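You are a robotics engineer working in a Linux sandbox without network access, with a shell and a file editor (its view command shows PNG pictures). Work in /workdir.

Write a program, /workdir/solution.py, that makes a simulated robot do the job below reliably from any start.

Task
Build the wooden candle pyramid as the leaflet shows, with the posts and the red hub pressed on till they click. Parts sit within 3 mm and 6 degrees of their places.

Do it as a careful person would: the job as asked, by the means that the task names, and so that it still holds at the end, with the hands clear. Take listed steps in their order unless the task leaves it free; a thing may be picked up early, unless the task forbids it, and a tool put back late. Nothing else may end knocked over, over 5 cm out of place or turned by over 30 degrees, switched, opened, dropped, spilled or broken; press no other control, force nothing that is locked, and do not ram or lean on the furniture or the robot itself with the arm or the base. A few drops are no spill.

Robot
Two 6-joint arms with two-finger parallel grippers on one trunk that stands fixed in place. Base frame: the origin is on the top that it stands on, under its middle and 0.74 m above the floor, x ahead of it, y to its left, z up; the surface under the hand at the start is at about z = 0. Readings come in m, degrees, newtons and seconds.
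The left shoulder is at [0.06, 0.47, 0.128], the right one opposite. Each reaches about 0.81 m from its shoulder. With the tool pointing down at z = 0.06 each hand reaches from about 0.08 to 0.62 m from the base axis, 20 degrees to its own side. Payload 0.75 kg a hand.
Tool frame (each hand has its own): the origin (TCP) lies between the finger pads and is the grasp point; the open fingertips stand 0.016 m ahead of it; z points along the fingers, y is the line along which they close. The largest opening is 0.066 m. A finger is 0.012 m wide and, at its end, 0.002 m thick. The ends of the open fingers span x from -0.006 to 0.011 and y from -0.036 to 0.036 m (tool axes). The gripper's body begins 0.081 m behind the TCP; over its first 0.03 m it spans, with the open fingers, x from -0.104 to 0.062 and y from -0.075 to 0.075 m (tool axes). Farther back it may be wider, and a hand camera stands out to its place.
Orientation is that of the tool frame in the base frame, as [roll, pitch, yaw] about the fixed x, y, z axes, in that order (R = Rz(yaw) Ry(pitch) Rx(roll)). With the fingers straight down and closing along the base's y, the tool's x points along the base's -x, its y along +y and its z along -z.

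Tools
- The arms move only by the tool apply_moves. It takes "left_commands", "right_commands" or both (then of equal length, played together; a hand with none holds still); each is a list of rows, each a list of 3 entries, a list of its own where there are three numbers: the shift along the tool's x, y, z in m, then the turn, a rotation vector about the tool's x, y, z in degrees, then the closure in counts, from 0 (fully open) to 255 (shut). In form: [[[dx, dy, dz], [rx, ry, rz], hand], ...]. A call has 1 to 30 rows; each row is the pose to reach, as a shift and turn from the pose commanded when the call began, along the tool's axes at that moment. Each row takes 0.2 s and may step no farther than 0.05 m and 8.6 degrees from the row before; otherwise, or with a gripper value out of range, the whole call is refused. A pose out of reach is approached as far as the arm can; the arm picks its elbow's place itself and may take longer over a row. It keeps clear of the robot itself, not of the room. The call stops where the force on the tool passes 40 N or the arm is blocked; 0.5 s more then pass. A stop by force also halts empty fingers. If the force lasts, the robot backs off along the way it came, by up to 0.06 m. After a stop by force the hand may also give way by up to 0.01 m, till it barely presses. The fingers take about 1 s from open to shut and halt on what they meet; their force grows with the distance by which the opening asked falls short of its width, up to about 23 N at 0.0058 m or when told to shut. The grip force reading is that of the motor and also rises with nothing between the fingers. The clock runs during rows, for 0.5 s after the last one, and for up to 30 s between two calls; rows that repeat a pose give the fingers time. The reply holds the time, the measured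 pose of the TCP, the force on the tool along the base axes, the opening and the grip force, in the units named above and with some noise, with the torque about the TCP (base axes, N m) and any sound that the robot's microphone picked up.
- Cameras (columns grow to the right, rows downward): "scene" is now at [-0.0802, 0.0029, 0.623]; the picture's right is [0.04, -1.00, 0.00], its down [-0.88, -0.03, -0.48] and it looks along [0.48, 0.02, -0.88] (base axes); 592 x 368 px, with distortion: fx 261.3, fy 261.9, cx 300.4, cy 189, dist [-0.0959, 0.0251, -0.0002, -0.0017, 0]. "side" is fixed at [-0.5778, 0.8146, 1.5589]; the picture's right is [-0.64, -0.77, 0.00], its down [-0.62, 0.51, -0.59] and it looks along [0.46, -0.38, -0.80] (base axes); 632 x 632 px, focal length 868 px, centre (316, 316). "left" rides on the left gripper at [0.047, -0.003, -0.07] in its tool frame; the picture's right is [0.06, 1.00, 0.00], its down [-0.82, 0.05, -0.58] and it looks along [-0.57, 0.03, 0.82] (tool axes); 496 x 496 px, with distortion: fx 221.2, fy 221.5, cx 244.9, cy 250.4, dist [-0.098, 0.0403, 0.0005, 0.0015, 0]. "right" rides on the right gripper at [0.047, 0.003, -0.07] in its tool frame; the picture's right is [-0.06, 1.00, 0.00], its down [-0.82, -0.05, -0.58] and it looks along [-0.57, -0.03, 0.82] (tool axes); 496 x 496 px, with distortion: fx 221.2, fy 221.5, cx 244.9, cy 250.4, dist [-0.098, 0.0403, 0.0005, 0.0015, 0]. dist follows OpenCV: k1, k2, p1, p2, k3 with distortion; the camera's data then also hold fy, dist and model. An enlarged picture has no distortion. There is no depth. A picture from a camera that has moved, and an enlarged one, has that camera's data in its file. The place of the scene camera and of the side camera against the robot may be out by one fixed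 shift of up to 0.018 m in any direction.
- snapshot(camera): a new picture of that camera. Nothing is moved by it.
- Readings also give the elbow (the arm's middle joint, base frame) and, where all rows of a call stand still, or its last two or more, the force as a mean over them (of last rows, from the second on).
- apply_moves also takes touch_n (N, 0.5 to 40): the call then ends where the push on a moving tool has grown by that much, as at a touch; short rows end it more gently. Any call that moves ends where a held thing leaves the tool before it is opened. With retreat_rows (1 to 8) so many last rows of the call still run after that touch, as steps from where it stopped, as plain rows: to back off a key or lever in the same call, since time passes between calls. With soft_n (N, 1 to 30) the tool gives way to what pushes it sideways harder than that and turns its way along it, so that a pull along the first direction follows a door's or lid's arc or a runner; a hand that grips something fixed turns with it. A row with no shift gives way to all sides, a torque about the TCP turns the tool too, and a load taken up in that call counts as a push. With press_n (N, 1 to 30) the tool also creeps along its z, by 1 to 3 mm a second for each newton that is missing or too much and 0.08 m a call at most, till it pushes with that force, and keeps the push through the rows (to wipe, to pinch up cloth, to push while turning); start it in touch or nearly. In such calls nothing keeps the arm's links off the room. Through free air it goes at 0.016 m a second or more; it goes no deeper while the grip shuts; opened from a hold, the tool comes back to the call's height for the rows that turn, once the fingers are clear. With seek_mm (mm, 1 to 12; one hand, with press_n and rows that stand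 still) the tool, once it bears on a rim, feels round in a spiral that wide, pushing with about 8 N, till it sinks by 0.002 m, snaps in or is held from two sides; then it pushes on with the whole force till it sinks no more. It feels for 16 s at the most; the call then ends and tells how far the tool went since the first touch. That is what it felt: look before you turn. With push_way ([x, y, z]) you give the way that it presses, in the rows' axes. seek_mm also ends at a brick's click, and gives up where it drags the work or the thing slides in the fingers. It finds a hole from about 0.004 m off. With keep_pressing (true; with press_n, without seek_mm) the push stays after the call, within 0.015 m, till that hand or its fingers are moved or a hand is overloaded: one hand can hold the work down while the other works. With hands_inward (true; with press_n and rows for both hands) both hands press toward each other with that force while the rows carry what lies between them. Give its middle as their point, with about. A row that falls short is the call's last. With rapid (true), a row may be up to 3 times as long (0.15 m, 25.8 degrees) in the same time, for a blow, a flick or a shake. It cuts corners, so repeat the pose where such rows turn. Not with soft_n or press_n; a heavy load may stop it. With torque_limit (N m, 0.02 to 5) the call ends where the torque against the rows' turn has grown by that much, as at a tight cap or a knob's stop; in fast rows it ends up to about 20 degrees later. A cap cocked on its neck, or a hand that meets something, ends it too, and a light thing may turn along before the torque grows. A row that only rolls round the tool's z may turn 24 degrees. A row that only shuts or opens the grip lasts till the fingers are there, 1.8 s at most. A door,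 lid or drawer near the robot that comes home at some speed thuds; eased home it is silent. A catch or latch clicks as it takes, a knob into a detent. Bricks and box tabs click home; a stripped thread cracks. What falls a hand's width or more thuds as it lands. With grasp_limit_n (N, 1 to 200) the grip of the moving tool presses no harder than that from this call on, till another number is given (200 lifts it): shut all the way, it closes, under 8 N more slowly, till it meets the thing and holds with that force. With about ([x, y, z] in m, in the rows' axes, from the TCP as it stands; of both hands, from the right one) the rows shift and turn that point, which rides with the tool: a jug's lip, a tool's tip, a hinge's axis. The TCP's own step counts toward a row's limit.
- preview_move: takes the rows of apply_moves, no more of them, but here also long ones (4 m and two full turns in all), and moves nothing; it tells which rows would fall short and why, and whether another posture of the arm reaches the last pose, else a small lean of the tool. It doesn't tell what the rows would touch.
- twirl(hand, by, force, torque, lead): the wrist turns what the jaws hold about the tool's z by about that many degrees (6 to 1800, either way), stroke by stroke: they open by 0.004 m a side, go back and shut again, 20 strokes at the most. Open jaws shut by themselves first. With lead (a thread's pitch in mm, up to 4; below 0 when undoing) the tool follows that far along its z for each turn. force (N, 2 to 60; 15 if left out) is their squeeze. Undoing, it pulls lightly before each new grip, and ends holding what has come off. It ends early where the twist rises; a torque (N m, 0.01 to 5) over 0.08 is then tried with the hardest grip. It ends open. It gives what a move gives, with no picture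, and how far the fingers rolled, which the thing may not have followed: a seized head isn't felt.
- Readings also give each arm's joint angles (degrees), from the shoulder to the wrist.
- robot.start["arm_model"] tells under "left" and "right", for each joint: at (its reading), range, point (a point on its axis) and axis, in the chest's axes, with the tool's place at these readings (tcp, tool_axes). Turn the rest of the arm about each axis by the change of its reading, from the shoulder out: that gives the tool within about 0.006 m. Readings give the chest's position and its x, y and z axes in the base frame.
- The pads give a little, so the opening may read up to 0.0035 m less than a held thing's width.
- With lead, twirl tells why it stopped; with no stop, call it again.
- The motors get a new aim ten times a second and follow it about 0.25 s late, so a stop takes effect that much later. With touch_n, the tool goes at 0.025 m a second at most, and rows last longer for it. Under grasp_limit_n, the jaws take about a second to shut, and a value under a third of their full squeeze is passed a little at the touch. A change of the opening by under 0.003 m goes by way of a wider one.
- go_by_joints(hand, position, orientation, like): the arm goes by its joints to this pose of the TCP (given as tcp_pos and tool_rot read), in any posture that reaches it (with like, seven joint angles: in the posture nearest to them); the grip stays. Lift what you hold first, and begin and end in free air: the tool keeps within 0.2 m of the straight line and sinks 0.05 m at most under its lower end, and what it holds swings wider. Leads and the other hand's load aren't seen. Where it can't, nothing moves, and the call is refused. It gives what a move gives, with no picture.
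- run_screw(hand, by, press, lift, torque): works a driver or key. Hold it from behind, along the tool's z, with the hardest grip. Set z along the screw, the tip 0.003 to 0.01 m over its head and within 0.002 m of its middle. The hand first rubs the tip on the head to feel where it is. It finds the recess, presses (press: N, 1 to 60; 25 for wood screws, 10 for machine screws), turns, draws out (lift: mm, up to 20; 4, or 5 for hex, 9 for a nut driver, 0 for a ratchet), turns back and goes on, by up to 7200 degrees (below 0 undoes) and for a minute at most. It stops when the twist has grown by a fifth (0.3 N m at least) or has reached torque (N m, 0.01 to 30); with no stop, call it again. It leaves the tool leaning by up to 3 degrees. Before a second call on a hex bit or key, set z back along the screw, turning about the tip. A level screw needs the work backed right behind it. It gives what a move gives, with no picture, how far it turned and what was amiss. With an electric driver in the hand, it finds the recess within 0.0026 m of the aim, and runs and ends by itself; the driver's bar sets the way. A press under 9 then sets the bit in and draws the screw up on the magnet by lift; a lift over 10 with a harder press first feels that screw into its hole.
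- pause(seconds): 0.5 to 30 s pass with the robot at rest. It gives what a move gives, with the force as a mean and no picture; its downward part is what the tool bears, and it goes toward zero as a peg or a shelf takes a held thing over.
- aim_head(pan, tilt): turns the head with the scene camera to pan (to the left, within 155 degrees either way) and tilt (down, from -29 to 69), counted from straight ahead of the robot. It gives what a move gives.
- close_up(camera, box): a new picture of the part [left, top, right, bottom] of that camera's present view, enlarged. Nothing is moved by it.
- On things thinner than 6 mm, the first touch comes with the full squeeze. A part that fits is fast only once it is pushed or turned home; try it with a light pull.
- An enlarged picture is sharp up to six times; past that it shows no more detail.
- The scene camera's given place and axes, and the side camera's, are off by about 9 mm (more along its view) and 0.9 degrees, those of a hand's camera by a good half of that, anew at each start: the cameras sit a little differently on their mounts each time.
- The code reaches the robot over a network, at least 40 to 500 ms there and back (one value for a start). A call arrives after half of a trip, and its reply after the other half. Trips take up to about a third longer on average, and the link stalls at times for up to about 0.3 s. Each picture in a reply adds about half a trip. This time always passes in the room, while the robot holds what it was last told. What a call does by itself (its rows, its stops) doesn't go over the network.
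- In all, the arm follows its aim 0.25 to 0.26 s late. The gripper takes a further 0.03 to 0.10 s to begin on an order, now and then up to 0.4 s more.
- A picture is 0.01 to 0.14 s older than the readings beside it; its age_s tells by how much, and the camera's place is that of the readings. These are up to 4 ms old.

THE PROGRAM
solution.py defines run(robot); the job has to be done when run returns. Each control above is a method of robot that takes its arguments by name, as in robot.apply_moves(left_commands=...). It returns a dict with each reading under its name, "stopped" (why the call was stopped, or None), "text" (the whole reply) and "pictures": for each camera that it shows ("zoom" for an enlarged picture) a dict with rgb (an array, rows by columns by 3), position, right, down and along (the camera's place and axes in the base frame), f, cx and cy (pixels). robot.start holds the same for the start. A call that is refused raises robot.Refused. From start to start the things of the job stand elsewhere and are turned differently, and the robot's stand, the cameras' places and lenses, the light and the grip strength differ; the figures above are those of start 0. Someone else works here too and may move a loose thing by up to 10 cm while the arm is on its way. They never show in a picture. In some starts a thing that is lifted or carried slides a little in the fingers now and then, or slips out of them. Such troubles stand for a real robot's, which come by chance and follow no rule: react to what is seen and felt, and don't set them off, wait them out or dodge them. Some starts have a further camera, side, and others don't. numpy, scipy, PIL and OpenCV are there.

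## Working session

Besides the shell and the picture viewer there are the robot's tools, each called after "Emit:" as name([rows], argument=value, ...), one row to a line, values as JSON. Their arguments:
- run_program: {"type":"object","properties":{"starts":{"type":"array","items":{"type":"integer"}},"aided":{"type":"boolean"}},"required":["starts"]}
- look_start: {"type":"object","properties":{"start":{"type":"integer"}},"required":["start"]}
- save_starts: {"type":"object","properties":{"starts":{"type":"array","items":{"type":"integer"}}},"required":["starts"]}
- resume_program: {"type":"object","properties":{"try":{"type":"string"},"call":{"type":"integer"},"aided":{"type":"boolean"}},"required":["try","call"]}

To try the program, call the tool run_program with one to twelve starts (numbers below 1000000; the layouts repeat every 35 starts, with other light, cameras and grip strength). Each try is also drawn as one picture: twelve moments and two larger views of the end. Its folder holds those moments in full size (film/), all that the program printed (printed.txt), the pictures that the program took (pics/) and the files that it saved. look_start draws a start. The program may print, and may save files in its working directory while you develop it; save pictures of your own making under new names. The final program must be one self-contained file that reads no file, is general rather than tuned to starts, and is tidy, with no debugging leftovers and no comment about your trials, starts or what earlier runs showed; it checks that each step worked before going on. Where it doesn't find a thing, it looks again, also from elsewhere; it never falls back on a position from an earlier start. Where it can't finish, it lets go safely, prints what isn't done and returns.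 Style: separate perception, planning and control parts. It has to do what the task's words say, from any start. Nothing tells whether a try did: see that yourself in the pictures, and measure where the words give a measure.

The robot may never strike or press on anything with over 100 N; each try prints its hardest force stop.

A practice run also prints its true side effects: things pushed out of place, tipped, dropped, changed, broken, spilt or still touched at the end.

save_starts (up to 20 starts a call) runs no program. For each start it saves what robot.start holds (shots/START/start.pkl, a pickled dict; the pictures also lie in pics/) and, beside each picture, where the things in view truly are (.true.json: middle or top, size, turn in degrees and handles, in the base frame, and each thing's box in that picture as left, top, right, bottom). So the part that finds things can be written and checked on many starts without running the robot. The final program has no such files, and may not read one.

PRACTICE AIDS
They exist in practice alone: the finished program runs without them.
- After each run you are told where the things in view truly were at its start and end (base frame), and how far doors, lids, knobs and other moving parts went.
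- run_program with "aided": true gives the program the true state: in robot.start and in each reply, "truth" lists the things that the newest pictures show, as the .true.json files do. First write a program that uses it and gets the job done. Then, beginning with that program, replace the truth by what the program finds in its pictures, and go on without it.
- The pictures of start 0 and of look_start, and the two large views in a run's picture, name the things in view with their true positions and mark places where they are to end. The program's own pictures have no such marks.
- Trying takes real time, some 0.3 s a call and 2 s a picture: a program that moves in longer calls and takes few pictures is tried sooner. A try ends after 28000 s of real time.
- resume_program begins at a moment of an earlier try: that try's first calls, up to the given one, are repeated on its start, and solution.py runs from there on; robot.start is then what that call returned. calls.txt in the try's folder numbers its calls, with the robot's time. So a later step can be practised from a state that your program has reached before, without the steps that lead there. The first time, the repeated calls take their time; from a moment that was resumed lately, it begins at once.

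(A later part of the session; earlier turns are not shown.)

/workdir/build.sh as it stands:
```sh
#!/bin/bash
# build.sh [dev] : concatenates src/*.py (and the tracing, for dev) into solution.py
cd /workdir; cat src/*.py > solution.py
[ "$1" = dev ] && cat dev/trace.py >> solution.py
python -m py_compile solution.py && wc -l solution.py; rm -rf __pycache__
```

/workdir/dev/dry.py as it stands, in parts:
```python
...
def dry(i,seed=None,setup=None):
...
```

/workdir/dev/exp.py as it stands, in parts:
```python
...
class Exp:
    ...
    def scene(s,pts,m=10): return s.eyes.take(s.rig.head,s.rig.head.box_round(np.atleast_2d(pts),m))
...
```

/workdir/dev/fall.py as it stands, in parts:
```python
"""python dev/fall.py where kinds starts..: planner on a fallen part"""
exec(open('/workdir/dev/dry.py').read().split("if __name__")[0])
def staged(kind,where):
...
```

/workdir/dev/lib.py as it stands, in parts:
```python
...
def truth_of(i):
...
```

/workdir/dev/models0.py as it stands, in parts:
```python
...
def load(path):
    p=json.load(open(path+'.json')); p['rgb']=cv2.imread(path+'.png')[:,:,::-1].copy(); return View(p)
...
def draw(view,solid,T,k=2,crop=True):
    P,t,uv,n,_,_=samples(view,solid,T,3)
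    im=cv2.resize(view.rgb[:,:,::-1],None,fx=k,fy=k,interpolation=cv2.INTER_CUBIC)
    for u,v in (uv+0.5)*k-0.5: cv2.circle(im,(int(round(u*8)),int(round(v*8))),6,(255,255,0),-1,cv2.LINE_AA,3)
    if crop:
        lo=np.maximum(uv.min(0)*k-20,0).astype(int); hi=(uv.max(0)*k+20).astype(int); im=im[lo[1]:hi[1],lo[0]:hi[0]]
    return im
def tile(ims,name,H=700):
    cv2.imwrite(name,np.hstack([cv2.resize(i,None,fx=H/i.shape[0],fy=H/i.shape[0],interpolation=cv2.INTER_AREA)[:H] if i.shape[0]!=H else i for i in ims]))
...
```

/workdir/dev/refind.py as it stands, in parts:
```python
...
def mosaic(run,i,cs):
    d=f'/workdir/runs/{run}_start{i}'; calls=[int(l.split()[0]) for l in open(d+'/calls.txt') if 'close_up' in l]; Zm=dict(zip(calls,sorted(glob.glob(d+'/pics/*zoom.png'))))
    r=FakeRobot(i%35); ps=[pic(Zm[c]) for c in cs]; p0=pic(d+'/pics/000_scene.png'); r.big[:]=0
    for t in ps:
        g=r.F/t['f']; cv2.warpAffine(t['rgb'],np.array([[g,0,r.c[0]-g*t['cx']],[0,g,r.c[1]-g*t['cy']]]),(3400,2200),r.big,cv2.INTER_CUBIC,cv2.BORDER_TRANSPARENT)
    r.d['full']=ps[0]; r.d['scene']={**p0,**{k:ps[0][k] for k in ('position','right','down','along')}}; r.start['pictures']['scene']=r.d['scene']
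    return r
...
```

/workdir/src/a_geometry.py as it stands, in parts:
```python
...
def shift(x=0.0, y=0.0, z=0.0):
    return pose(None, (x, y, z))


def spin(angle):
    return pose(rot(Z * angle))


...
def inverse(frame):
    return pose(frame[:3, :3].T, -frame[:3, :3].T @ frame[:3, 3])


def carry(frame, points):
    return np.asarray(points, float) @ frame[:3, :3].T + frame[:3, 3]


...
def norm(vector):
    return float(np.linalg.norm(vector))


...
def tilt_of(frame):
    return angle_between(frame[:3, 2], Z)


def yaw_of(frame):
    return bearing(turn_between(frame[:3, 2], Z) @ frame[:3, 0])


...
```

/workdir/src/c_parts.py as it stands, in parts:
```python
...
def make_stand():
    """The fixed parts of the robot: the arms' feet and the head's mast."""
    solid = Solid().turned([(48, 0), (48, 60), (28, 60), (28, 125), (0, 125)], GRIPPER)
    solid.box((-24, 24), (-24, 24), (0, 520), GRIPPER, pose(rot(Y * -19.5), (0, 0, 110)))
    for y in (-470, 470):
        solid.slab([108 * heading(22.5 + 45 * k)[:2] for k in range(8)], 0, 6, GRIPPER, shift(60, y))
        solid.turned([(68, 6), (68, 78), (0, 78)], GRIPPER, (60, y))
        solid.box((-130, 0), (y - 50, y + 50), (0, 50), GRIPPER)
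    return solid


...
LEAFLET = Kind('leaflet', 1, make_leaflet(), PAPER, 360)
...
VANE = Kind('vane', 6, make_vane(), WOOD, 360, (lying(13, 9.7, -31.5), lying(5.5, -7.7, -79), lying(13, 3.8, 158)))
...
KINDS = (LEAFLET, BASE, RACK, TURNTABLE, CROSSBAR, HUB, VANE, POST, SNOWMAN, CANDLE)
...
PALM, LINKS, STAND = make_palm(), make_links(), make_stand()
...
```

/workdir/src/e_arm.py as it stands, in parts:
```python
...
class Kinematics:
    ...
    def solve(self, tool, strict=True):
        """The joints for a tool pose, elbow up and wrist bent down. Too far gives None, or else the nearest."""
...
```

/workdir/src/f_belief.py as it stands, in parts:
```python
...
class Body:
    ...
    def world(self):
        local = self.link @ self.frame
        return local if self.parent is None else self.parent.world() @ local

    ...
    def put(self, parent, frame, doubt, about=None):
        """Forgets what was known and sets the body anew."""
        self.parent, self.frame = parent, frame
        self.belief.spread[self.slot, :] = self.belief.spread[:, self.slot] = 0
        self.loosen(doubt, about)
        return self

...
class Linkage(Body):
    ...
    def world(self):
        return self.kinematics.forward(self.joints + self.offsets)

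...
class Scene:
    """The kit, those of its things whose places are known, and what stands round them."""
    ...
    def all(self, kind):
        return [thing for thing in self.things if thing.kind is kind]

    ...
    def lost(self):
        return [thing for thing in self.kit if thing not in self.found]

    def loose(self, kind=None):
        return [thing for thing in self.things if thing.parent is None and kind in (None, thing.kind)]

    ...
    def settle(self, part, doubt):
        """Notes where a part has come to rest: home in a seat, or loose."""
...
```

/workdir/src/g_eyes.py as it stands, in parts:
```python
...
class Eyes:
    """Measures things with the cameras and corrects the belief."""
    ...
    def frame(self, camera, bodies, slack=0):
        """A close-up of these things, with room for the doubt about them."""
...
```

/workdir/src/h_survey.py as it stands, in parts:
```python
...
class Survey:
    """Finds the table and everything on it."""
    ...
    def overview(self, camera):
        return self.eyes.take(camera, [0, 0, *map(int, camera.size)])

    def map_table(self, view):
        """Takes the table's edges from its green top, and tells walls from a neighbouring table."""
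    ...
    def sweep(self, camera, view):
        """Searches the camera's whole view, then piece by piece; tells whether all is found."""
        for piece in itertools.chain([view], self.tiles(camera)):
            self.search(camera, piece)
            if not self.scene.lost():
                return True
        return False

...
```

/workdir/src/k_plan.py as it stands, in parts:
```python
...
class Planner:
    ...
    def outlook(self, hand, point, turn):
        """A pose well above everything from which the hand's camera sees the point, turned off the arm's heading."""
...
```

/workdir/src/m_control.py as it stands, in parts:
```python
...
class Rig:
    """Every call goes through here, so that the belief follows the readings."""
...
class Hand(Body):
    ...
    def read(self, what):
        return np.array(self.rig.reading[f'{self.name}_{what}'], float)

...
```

```bash
cd /workdir; export OMP_NUM_THREADS=1; cat > /tmp/t46.py <<'E'
src=open('/workdir/dev/refind.py').read().split("if __name__")[0]; exec(src)
r=mosaic('030',46,[6,30,31,32,39,19]); rig=Rig(r); scene=Scene(rig); eyes=Eyes(rig,scene); S=Survey(rig,scene,eyes)
for h in rig.hands.values(): h.arm.joints=h.parking
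v=S.overview(rig.head); S.map_table(v); S.sweep(rig.head,v); print('lost',[t.kind.name for t in scene.lost()])
for t in scene.all(VANE): print(t.world()[:3,3].round(),round(yaw_of(t.world())),round(tilt_of(t.world())))
t=min(scene.all(VANE),key=lambda t:norm(t.world()[:2,3]-(160,450)))
SHOW=[draw(eyes.frame(rig.head,[t]),[(t.kind.solid,inverse(rig.head.world())@t.world()),(STAND,inverse(rig.head.world()))])]
tile(SHOW,'/tmp/a.png',900,1)
P=Planner(scene); h=rig.hands['left']
for p in [(201,480,0),(160,445,0),(100,330,0),(60,300,0),(130,560,0)]:
    T=P.outlook(h,np.array(p,float),0); print(p,None if T is None else (T[:3,3].round(),h.kinematics.solve(T).round()))
E
python /tmp/t46.py
```

```text
lost ['post']
[399. 396.  21.] -180 4
[478. 313.  13.] -70 34
[183. 257.  13.] 64 34
[342. 269.  13.] -111 35
[527. 167.  13.] -109 34
[152. 461.  13.] 16 147
(201, 480, 0) (array([181., 479., 195.]), array([  4., -39., 130.,  -0.,  99.,  -0.]))
(160, 445, 0) (array([141., 450., 195.]), array([-14., -48., 134.,  -0., 103.,   0.]))
(100, 330, 0) (array([ 95., 349., 195.]), array([-74., -38., 130.,  -0.,  98.,   0.]))
(60, 300, 0) (array([ 60., 320., 195.]), array([-90., -33., 127.,  -0.,  96.,   0.]))
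(130, 560, 0) (array([118., 544., 195.]), array([ 52., -45., 133.,  -0., 102.,  -0.]))
```

View /tmp/a.png

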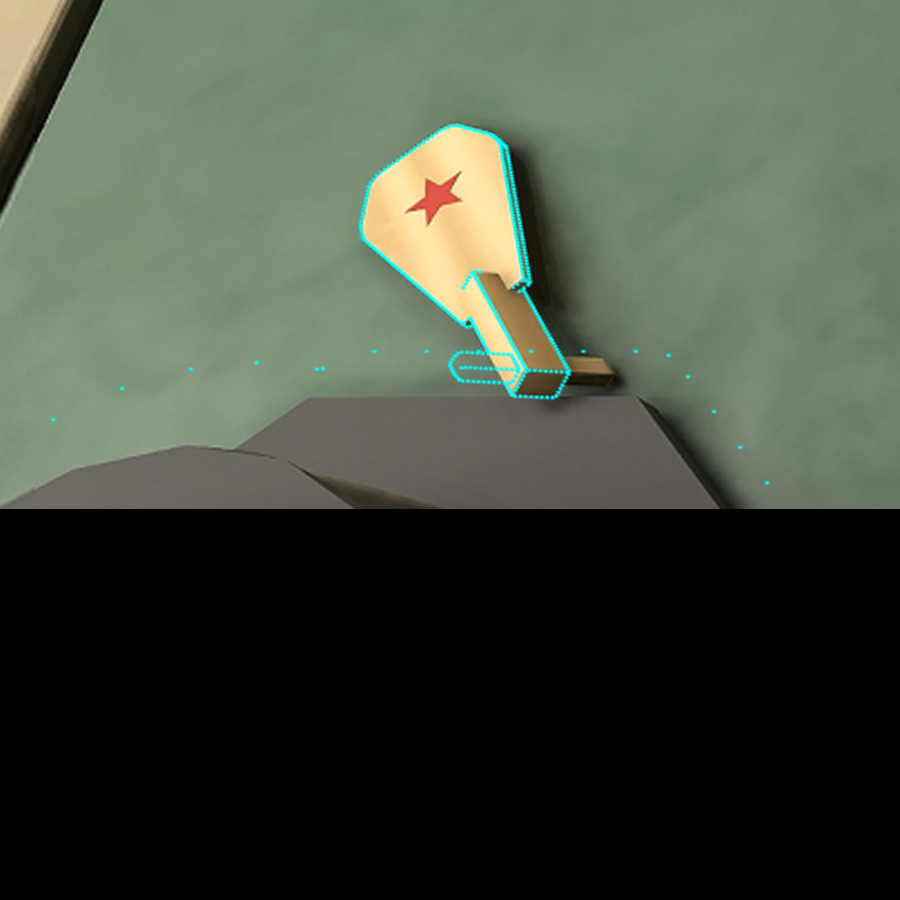

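```bash
cd /workdir; export OMP_NUM_THREADS=1; sed -n 60,207p src/d_vision.py; python - <<'E'
exec(open('/workdir/dev/lib.py').read())
for t in truth_of(11):
    if 'vane' in t['name']: print(t)
E
```

```text
    def project(self, points):
        return points[..., :2] / np.maximum(points[..., 2:], 1e-3) * self.focal + self.centre

    def rays(self, pixels):
        return unit(np.c_[(pixels - self.centre) / self.focal, np.ones(len(pixels))])

    def holds(self, pixels, margin=3):
        return ((pixels >= margin) & (pixels < self.size - 1 - margin)).all(-1)

    def like(self, material, pixels):
        column, row = np.moveaxis(np.clip(np.rint(pixels), 0, self.size - 1).astype(int), -1, 0)
        return self.looks[material, row, column]


def cast_all(bodies, rays):
    """Distance, material, normal and index of the first of the (solid, frame) pairs on each ray."""
    count = len(rays)
    far, material, normal, which = np.full(count, np.inf), np.full(count, TABLE), np.zeros((count, 3)), np.full(count, -1)
    for index, (solid, frame) in enumerate(bodies):
        middle, radius = solid.bounds()
        middle = carry(frame, middle)
        near = np.flatnonzero(middle @ middle - np.maximum(rays @ middle, 0) ** 2 < radius ** 2)
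        if len(near):
            reach, stuff, facing = solid.cast(inverse(frame)[:3, 3], rays[near] @ frame[:3, :3])
            first = reach < far[near]
            near = near[first]
            far[near], material[near], normal[near], which[near] = reach[first], stuff[first], facing[first], index
    return far, material, normal, which


class Outline:
    """Points on the visible edges of a solid in one view, with the material on either side."""

    def __init__(self, view, solid, frame, others=(), count=260):
        self.view = view
        eye = inverse(frame)[:3, 3]
        scale = norm(carry(frame, solid.bounds()[0])) / view.focal
        points, tangents = solid.contours(eye, max(2.5 * scale, solid.bounds()[1] / 45))
        keep = view.holds(view.project(carry(frame, points)))
        points, tangents = points[keep], tangents[keep]
        keep = solid.cast(eye, unit(points - eye))[0] > np.linalg.norm(points - eye, axis=1) - 0.6
        points, tangents = points[keep], tangents[keep]
        seen = carry(frame, points)
        pixels = view.project(seen)
        along = unit(view.project(carry(frame, points + 0.1 * tangents)) - pixels)
        normals = np.c_[-along[:, 1], along[:, 0]]
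        bodies = [(solid, frame), *others]
        back, front = (cast_all(bodies, view.rays(pixels + side * normals)) for side in (-0.8, 0.8))
        distance = np.linalg.norm(seen, axis=1)
        hidden = np.zeros(len(points), bool)
        for side in (-3, 3) if len(others) else ():
            far, material = cast_all(others, view.rays(pixels + side * normals))[:2]
            hidden |= (far < distance - 1.5) | ((material == GRIPPER) & (far < distance + 12))
        with np.errstate(invalid='ignore'):
            step = np.abs(back[0] - front[0]) > 5
        crease = (back[2] * front[2]).sum(1) < 0.45
        shows = (back[1] != front[1]) | ((step | crease) & (back[1] != GRIPPER))
        keep = np.flatnonzero(shows & ~hidden & ((back[3] == 0) | (front[3] == 0)))
        keep = keep[np.linspace(0, len(keep) - 1, min(count, len(keep))).astype(int)]
        self.points, self.pixels, self.normals = points[keep], pixels[keep], normals[keep]
        self.sides = np.c_[back[1][keep], front[1][keep]]
        self.own = np.c_[back[3][keep] == 0, front[3][keep] == 0]
        self.plain = self.sides[:, 0] == self.sides[:, 1]
        self.frame, self.scale = frame, scale

    def search(self, reach, choices=4):
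        """Finds the likeliest picture edges across each point."""
        view, steps = self.view, np.arange(-reach - 3, reach + 4)
        line = self.pixels[:, None] + self.normals[:, None] * steps[:, None]
        along = np.c_[self.normals[:, 1], -self.normals[:, 0]][:, None]
        colour = sum(cv2.remap(view.colour, (line + along * aside).astype(np.float32), None, cv2.INTER_LINEAR,
                               borderMode=cv2.BORDER_REPLICATE) for aside in (-1.5, 0, 1.5)) / 3
        slope = np.linalg.norm((colour[:, 2:] - colour[:, :-2]) * (0.6, 1, 1), axis=2)
        before, peak, after = slope[:, 1:-3], slope[:, 2:-2], slope[:, 3:-1]
        offset = steps[3:-3] + np.clip(0.5 * (before - after) / np.minimum(before - 2 * peak + after, -1e-6), -0.5, 0.5)
        score = ((peak >= before) & (peak > after) & (peak > 1.2)) * peak / (peak + 4)
        length = 2 * reach + 1
        for side, starts in enumerate(((0, 1, 2), (4, 5, 6))):
            mine, theirs = (view.like(self.sides[:, k, None], line) for k in (side, 1 - side))
            near = np.max([mine[:, k:k + length] for k in starts], axis=0)
            alien = 1 - np.min([theirs[:, k:k + length] for k in starts], axis=0)
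            score = score * np.where(self.own[:, side, None], 0.1 + 0.9 * near, 0.15 + 0.85 * np.maximum(near, 0.6 * alien))
        lighter = colour[:, 5:-1, 0] - colour[:, 1:-5, 0]
        gloomy = np.isin(self.sides, (HOLE, BLACK, GRIPPER)).astype(int)
        score = score * np.where(lighter * (gloomy[:, :1] - gloomy[:, 1:]) < 0, 0.2, 1)
        score = score * np.where(self.plain, 0.5, 1)[:, None]
        best = np.argsort(-score / (1 + (offset / reach) ** 2), axis=1)[:, :choices]
        self.offsets, self.scores = np.take_along_axis(offset, best, 1), np.take_along_axis(score, best, 1)
        return self

    def misses(self, frame, blur):
        """Each point's distance from its best edge, that edge's score, and how a step moves the point."""
        seen = carry(frame, self.points)
        gaps = self.offsets - ((self.view.project(seen) - self.pixels) * self.normals).sum(1)[:, None]
        best = (self.scores / (1 + (gaps / blur) ** 2)).argmax(1)[:, None]
        gain = self.view.focal / seen[:, 2:]
        push = (gain * np.c_[self.normals, -(self.normals * seen[:, :2]).sum(1) / seen[:, 2]]) @ frame[:3, :3]
        return (np.take_along_axis(gaps, best, 1)[:, 0], np.take_along_axis(self.scores, best, 1)[:, 0],
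                np.c_[push, np.radians(np.cross(self.points, push))])

    def scan(self, offsets, width):
        """How well the colours on both sides of the outline agree with each shift (camera frame)."""
        use = np.flatnonzero(~self.plain)
        use = use[::max(1, len(use) // 70)]
        if len(use) < 6:
            return np.zeros(len(offsets))
        pixels = self.view.project(carry(self.frame, self.points[use]) + offsets[:, None])
        agree = 1
        for side, sign in enumerate((-1, 1)):
            probe = pixels + sign * width * self.normals[use]
            mine, theirs = (self.view.like(self.sides[use, k], probe) for k in (side, 1 - side))
            agree = agree * np.where(self.own[use, side], mine, np.maximum(mine, 0.6 * (1 - theirs)))
        return (agree * self.view.holds(pixels)).mean(1)


class Fit:
    """A solid's frame in the camera, refined on its edges from a start and a Gaussian prior."""

    ROUNDS = ((12, (8, 5, 3)), (6, (3, 2, 1.5)), (3, (1.2, 0.9, 0.9)))

    def __init__(self, sights, prior, spread, start=None, rounds=ROUNDS):
        self.frame = prior if start is None else start
        self.support, self.count, self.surprise = 0.0, 0, 0.0
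        stiffness = np.linalg.inv(spread)
        for reach, blurs in rounds:
            outlines = [Outline(view, solid, self.frame, others) for view, solid, others in sights]
            self.outlines = outlines = [line.search(reach) for line in outlines if len(line.points) >= 8]
            if not outlines:
                self.support = 0.0
                return
            for blur in blurs:
                gap, score, slopes = map(np.concatenate, zip(*(line.misses(self.frame, blur) for line in outlines)))
                weight = score / (1 + (gap / blur) ** 2) ** 2 * min(1, 30 / len(gap))
                self.information, pull = slopes.T @ (slopes * weight[:, None]), slopes.T @ (weight * gap)
                step = np.linalg.solve(self.information + stiffness, pull + stiffness @ difference(self.frame, prior))
                self.frame, self.pull = nudge(self.frame, step), pull - self.information @ step
        worth = np.where(np.concatenate([line.plain for line in outlines]), 0.3, 1)
        found = np.minimum(score / worth.clip(0.5) / 0.35, 1) / (1 + (gap / 1.3) ** 4)
        self.support, self.count = float(found @ worth / worth.sum()), float(worth.sum())
        step = difference(prior, self.frame)
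        self.surprise = float(np.sqrt(step @ stiffness @ step))

    def merit(self):
        return self.support * self.count / (self.count + 10) - 0.002 * self.surprise ** 2

    def trusted(self):
        return self.support > 0.5 and self.count >= 14 and self.surprise < 7
{'name': 'wooden vane', 'centre': [0.508, 0.269, 0.006], 'size': [0.102, 0.037, 0.029], 'yaw': -73.0, 'tilt': 34, 'foot_top_z': [-0.023, 0.036]}
{'name': 'wooden vane', 'centre': [0.37, 0.393, 0.02], 'size': [0.102, 0.037, 0.029], 'yaw': -180.0, 'tilt': 4, 'foot_top_z': [0.002, 0.038]}
{'name': 'wooden vane', 'centre': [0.34, 0.227, 0.006], 'size': [0.102, 0.037, 0.029], 'yaw': -114.0, 'tilt': 34, 'foot_top_z': [-0.023, 0.036]}
{'name': 'wooden vane', 'centre': [0.201, 0.48, 0.006], 'size': [0.102, 0.037, 0.029], 'yaw': 43.0, 'tilt': 34, 'foot_top_z': [-0.023, 0.036]}
{'name': 'wooden vane', 'centre': [0.219, 0.296, 0.006], 'size': [0.102, 0.037, 0.029], 'yaw': 61.0, 'tilt': 34, 'foot_top_z': [-0.023, 0.036]}
{'name': 'wooden vane', 'centre': [0.527, 0.123, 0.006], 'size': [0.102, 0.037, 0.029], 'yaw': -112.0, 'tilt': 33, 'foot_top_z': [-0.023, 0.036]}
```

```bash
cd /workdir; export OMP_NUM_THREADS=1; sed -i 's/for k in range(8)\], 0, 6, GRIPPER, shift(60, y))/for k in range(8)], 0, 6, BLACK, shift(60, y))/' src/c_parts.py; python /tmp/t46.py
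```

```text
lost ['post']
[400. 396.  21.] -180 4
[478. 313.  13.] -70 34
[183. 257.  13.] 64 34
[342. 269.  13.] -111 35
[527. 167.  13.] -109 34
[152. 450.  13.] 46 34
(201, 480, 0) (array([181., 479., 195.]), array([  4., -39., 130.,  -0.,  99.,  -0.]))
(160, 445, 0) (array([141., 450., 195.]), array([-14., -48., 134.,  -0., 103.,   0.]))
(100, 330, 0) (array([ 95., 349., 195.]), array([-74., -38., 130.,  -0.,  98.,   0.]))
(60, 300, 0) (array([ 60., 320., 195.]), array([-90., -33., 127.,  -0.,  96.,   0.]))
(130, 560, 0) (array([118., 544., 195.]), array([ 52., -45., 133.,  -0., 102.,  -0.]))
```

View /tmp/a.png

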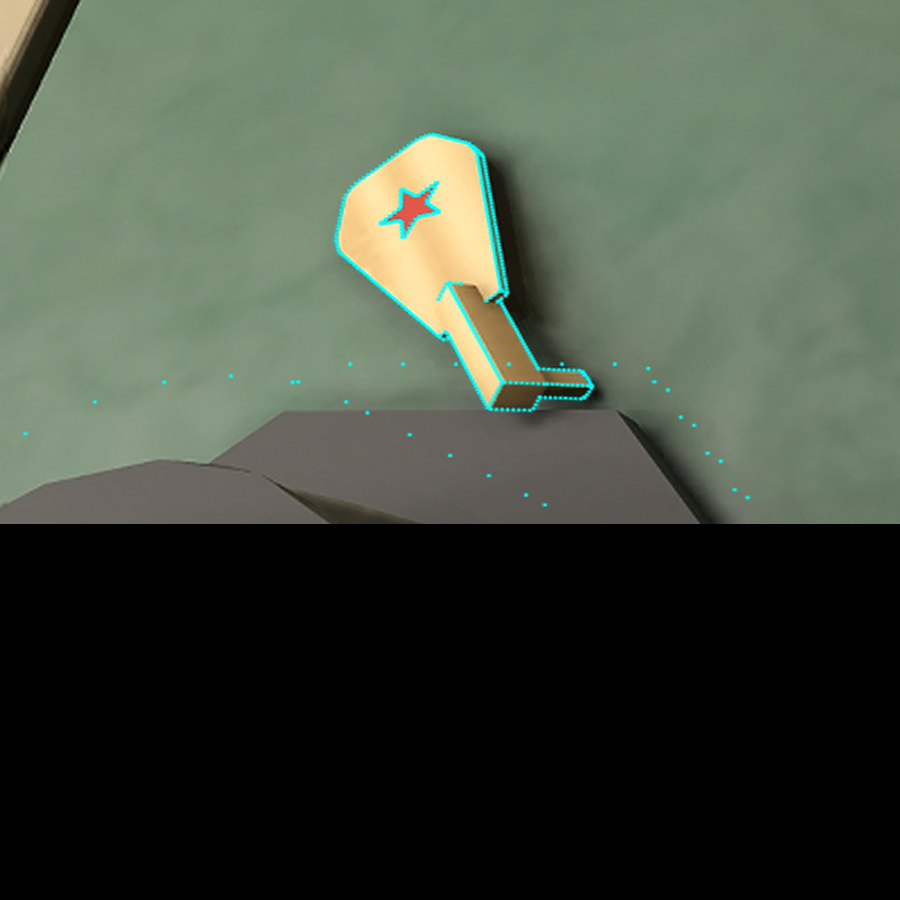

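```bash
cd /workdir; export OMP_NUM_THREADS=1; (python dev/w5.py n 0 1 2 3 4 5 6 7 8 9 > /tmp/w5a.txt 2>&1 &) ; python dev/w5.py n 10 11 12 13 14 15 16 17 18 19 > /tmp/w5b.txt 2>&1; sleep 20; cat /tmp/w5a.txt /tmp/w5b.txt | cut -c1-150
```

```text
  fit rack sup 0.25 n 214 sur 1.1 [416.57 320.87  -0.  ] [ 1.03 -4.05 -0.85 -0.13 -0.02 -0.07] 0.3s
  fit turntable sup 0.63 n 258 sur 0.5 [ 500.53 -277.21   -0.  ] [-2.96  0.03  0.2  -0.02  0.06 -0.  ] 0.3s
0 lost [] 21 20s yaw err 0.3 -0.3 0.3 gone [] 0.1s
1 lost [] 20 19s yaw err -0.0 -0.1 0.4 gone [] 0.1s
2 lost [] 20 18s yaw err 0.6 0.3 0.5 gone [] 0.1s
3 lost [] 20 18s yaw err -0.4 -0.3 -0.3 gone [] 0.1s
4 lost [] 20 21s yaw err 0.1 0.5 -0.3 gone [] 0.1s
5 lost [] 20 20s yaw err -0.3 -0.1 -0.1 gone [] 0.1s
  fit rack sup 0.56 n 214 sur 2.1 [421.3  313.03  -0.  ] [ 2.76 -7.99 -0.65  0.09  0.03  3.68] 0.2s
  fit hub sup 0.49 n 236 sur 0.4 [153.82 -52.63   0.  ] [-1.19 -0.6   0.65 -0.03  0.06  0.22] 0.3s
6 lost [] 20 19s yaw err 1.1 1.2 0.3 gone [] 0.1s
  fit turntable sup 0.63 n 259 sur 0.8 [ 465.07 -142.76    0.  ] [-3.32 -1.41 -0.31  0.06 -0.04  0.  ] 0.3s
7 lost [] 20 18s yaw err -0.8 -0.9 -0.3 gone [] 0.1s
  fit vane sup 0.19 n 220 sur 1.2 [ 449.82 -218.71   13.  ] [ 0.38  3.73  2.42 -1.54 -1.26  2.54] 0.4s
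  fit vane sup 0.25 n 217 sur 0.7 [426.67 411.05  13.  ] [ 1.89  1.21  1.04  0.72  2.67 -4.64] 0.3s
  fit vane sup 0.29 n 215 sur 2.5 [ 529.72 -378.26   13.  ] [-12.51  -4.81  -4.59  -0.87   2.86   3.46] 0.2s
  fit vane sup 0.21 n 220 sur 0.4 [ 553.51 -398.29   13.  ] [ 1.73 -0.02  0.34 -0.65  1.23 -1.24] 0.3s
  fit vane sup 0.30 n 189 sur 0.4 [333.03 408.55   5.5 ] [-0.15 -0.12 -0.51  1.95 -1.09  0.41] 0.3s
  fit vane sup 0.33 n 163 sur 2.1 [424.05 422.44  13.  ] [ 0.34 -4.02 -1.88  9.47 -1.86  3.71] 0.4s
8 lost [] 27 29s yaw err 0.4 0.1 0.4 gone [] 0.1s
9 lost [] 20 22s yaw err -0.3 -0.3 0.1 gone [] 0.1s
  fit crossbar sup 0.64 n 206 sur 0.4 [-25.44 150.33  -0.  ] [-1.25 -0.56  0.44  0.05  0.02  2.17] 0.6s
  fit hub sup 0.54 n 234 sur 0.6 [ 304.53 -322.89    0.  ] [-2.93  0.56 -0.1   0.01  0.02  0.4 ] 0.3s
10 lost [] 20 22s yaw err -0.6 -0.4 -0.0 gone [] 0.1s
11 lost [] 20 19s yaw err 0.5 1.1 0.1 gone [] 0.1s
12 lost [] 20 18s yaw err -0.5 -0.5 0.2 gone [] 0.1s
13 lost [] 20 20s yaw err -1.6 -1.0 0.1 gone [] 0.1s
14 lost [] 20 20s yaw err -0.2 -0.3 0.3 gone [] 0.1s
  fit hub sup 0.51 n 235 sur 0.5 [ 381.66 -196.92    0.  ] [-0.36  0.29  0.17 -0.02 -0.03  4.13] 0.3s
15 lost [] 20 19s yaw err -0.2 -0.9 -0.2 gone [] 0.1s
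16 lost [] 20 19s yaw err -0.2 -0.2 0.4 gone [] 0.1s
  fit hub sup 0.63 n 235 sur 0.9 [ 138.49 -219.73   -0.  ] [-0.84 -1.72 -0.33  0.01 -0.04 -5.97] 0.5s
17 lost [] 20 21s yaw err -0.4 0.2 -0.1 gone [] 0.1s
18 lost [] 20 22s yaw err 0.3 0.6 -0.2 gone [] 0.1s
  fit hub sup 0.53 n 234 sur 0.3 [ 326.86 -322.27   -0.  ] [-1.44 -0.29 -0.01 -0.    0.   -0.11] 0.3s
19 lost [] 20 20s yaw err 0.0 0.0 0.6 gone [] 0.1s
```

```bash
cd /workdir; export OMP_NUM_THREADS=1; cat > /tmp/t47.py <<'E'
src=open('/workdir/dev/dry.py').read().split("if __name__")[0]; exec(src)
def setup_at(x,y,yaw):
    def setup(scene,rng,out):
        for seat in scene.seats[:-1]:
            parts=scene.loose(seat.kind); part=max(parts,key=lambda t:norm(t.world()[:2,3]-(160,450))); seat.clicked=True; part.put(None,seat.world(),np.zeros(6)); scene.settle(part,np.zeros(6))
        v=scene.loose(VANE)[0]; out.append(str(v.world()[:3,3].round())+str(round(yaw_of(v.world()))))
        if x: v.put(None,shift(x,y)@spin(yaw)@VANE.rests[0],np.zeros(6))
        return VANE
    return setup
dry(11,0,setup_at(0,0,0))
for a in [(168,449,43),(165,449,43),(160,449,43),(172,470,0),(170,440,70),(170,500,-70),(255,470,180),(140,385,-60),(170,420,90)]:
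    print(a,end=' '); dry(11,0,setup_at(*a))
E
python /tmp/t47.py
```

```text
11 [163. 446.  13.]46 vanL25>0 vanR7 | 3s routes 1s
(168, 449, 43) 11 [163. 446.  13.]46 vanL24>0 vanR6 | 4s routes 2s
(165, 449, 43) 11 [163. 446.  13.]46 stall vanL22>0 vanR6 | 4s routes 2s
(160, 449, 43) 11 [163. 446.  13.]46 stall vanL23>0 vanR7 | 4s routes 1s
(172, 470, 0) 11 [163. 446.  13.]46 vanL18>0 vanR7 | 3s routes 1s
(170, 440, 70) 11 [163. 446.  13.]46 stall stall stall stall **vane NONE**[(array([170., 440.,  13.]), 73, np.int64(0))] | 1s routes 0s
(170, 500, -70) 11 [163. 446.  13.]46 stall stall stall vanL15>0 vanR5 | 4s routes 1s
(255, 470, 180) 11 [163. 446.  13.]46 vanL18>0 vanR7 | 7s routes 4s
(140, 385, -60) 11 [163. 446.  13.]46 vanL18>0 vanR7 | 4s routes 1s
(170, 420, 90) 11 [163. 446.  13.]46 stall stall stall stall **vane NONE**[(array([170., 420.,  13.]), 93, np.int64(0))] | 1s routes 0s
```

```bash
cd /workdir; export OMP_NUM_THREADS=1; sed -i '/^dry(11,0,setup_at(0,0,0))/,$d' /tmp/t47.py; cat >> /tmp/t47.py <<'E'
for a in [(x,470-45*s,90*s) for x in (180,190,200) for s in (1,-1)]+[(60-45*s,y,90-90*s) for y in (350,340) for s in (1,-1)]:
    print(a,end=' '); dry(11,0,setup_at(*a))
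E
python /tmp/t47.py | cut -c1-130; python - <<'E'
exec(open('/workdir/dev/lib.py').read())
R=[]
for i in range(20):
    for n,f in pickle.load(open(f'/workdir/data/found{i}.pkl','rb'))[:-1]:
        k=[k for k in KINDS if k.name==n][0]
        if k in (LEAFLET,): continue
        p=carry(f,k.cloud); R.append((round(min(np.linalg.norm(p[:,:2]-(60,470*s),axis=1).min() for s in (1,-1))),i,n))
print(sorted(R)[:14])
E
```

```text
(180, 425, 90) 11 [163. 446.  13.]46 stall vanL19>0 vanR5 | 6s routes 3s
(180, 515, -90) 11 [163. 446.  13.]46 vanL18>0 vanR5 | 5s routes 2s
(190, 425, 90) 11 [163. 446.  13.]46 vanL20>0 vanR5 | 5s routes 3s
(190, 515, -90) 11 [163. 446.  13.]46 vanL17>0 vanR5 | 5s routes 3s
(200, 425, 90) 11 [163. 446.  13.]46 vanL20>0 vanR5 | 6s routes 3s
(200, 515, -90) 11 [163. 446.  13.]46 vanL16>0 vanR5 | 3s routes 1s
(15, 350, 0) 11 [163. 446.  13.]46 stall vanL19>0 vanR5 | 4s routes 1s
(105, 350, 180) 11 [163. 446.  13.]46 vanL18>0 vanR5 | 3s routes 1s
(15, 340, 0) 11 [163. 446.  13.]46 vanL20>0 vanR5 | 3s routes 1s
(105, 340, 180) 11 [163. 446.  13.]46 vanL17>0 vanR5 | 3s routes 1s
[(76, 2, 'crossbar'), (96, 11, 'vane'), (97, 16, 'crossbar'), (106, 12, 'snowman'), (108, 10, 'vane'), (109, 17, 'crossbar'), (111, 4, 'crossbar'), (112, 12, 'vane'), (113, 5, 'vane'), (116, 4, 'vane'), (117, 7, 'vane'), (122, 10, 'vane'), (123, 12, 'snowman'), (124, 5, 'hub')]
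```

```bash
cd /workdir; ./build.sh dev; awk 'length>130' src/*.py
```

```text
2682 solution.py
```

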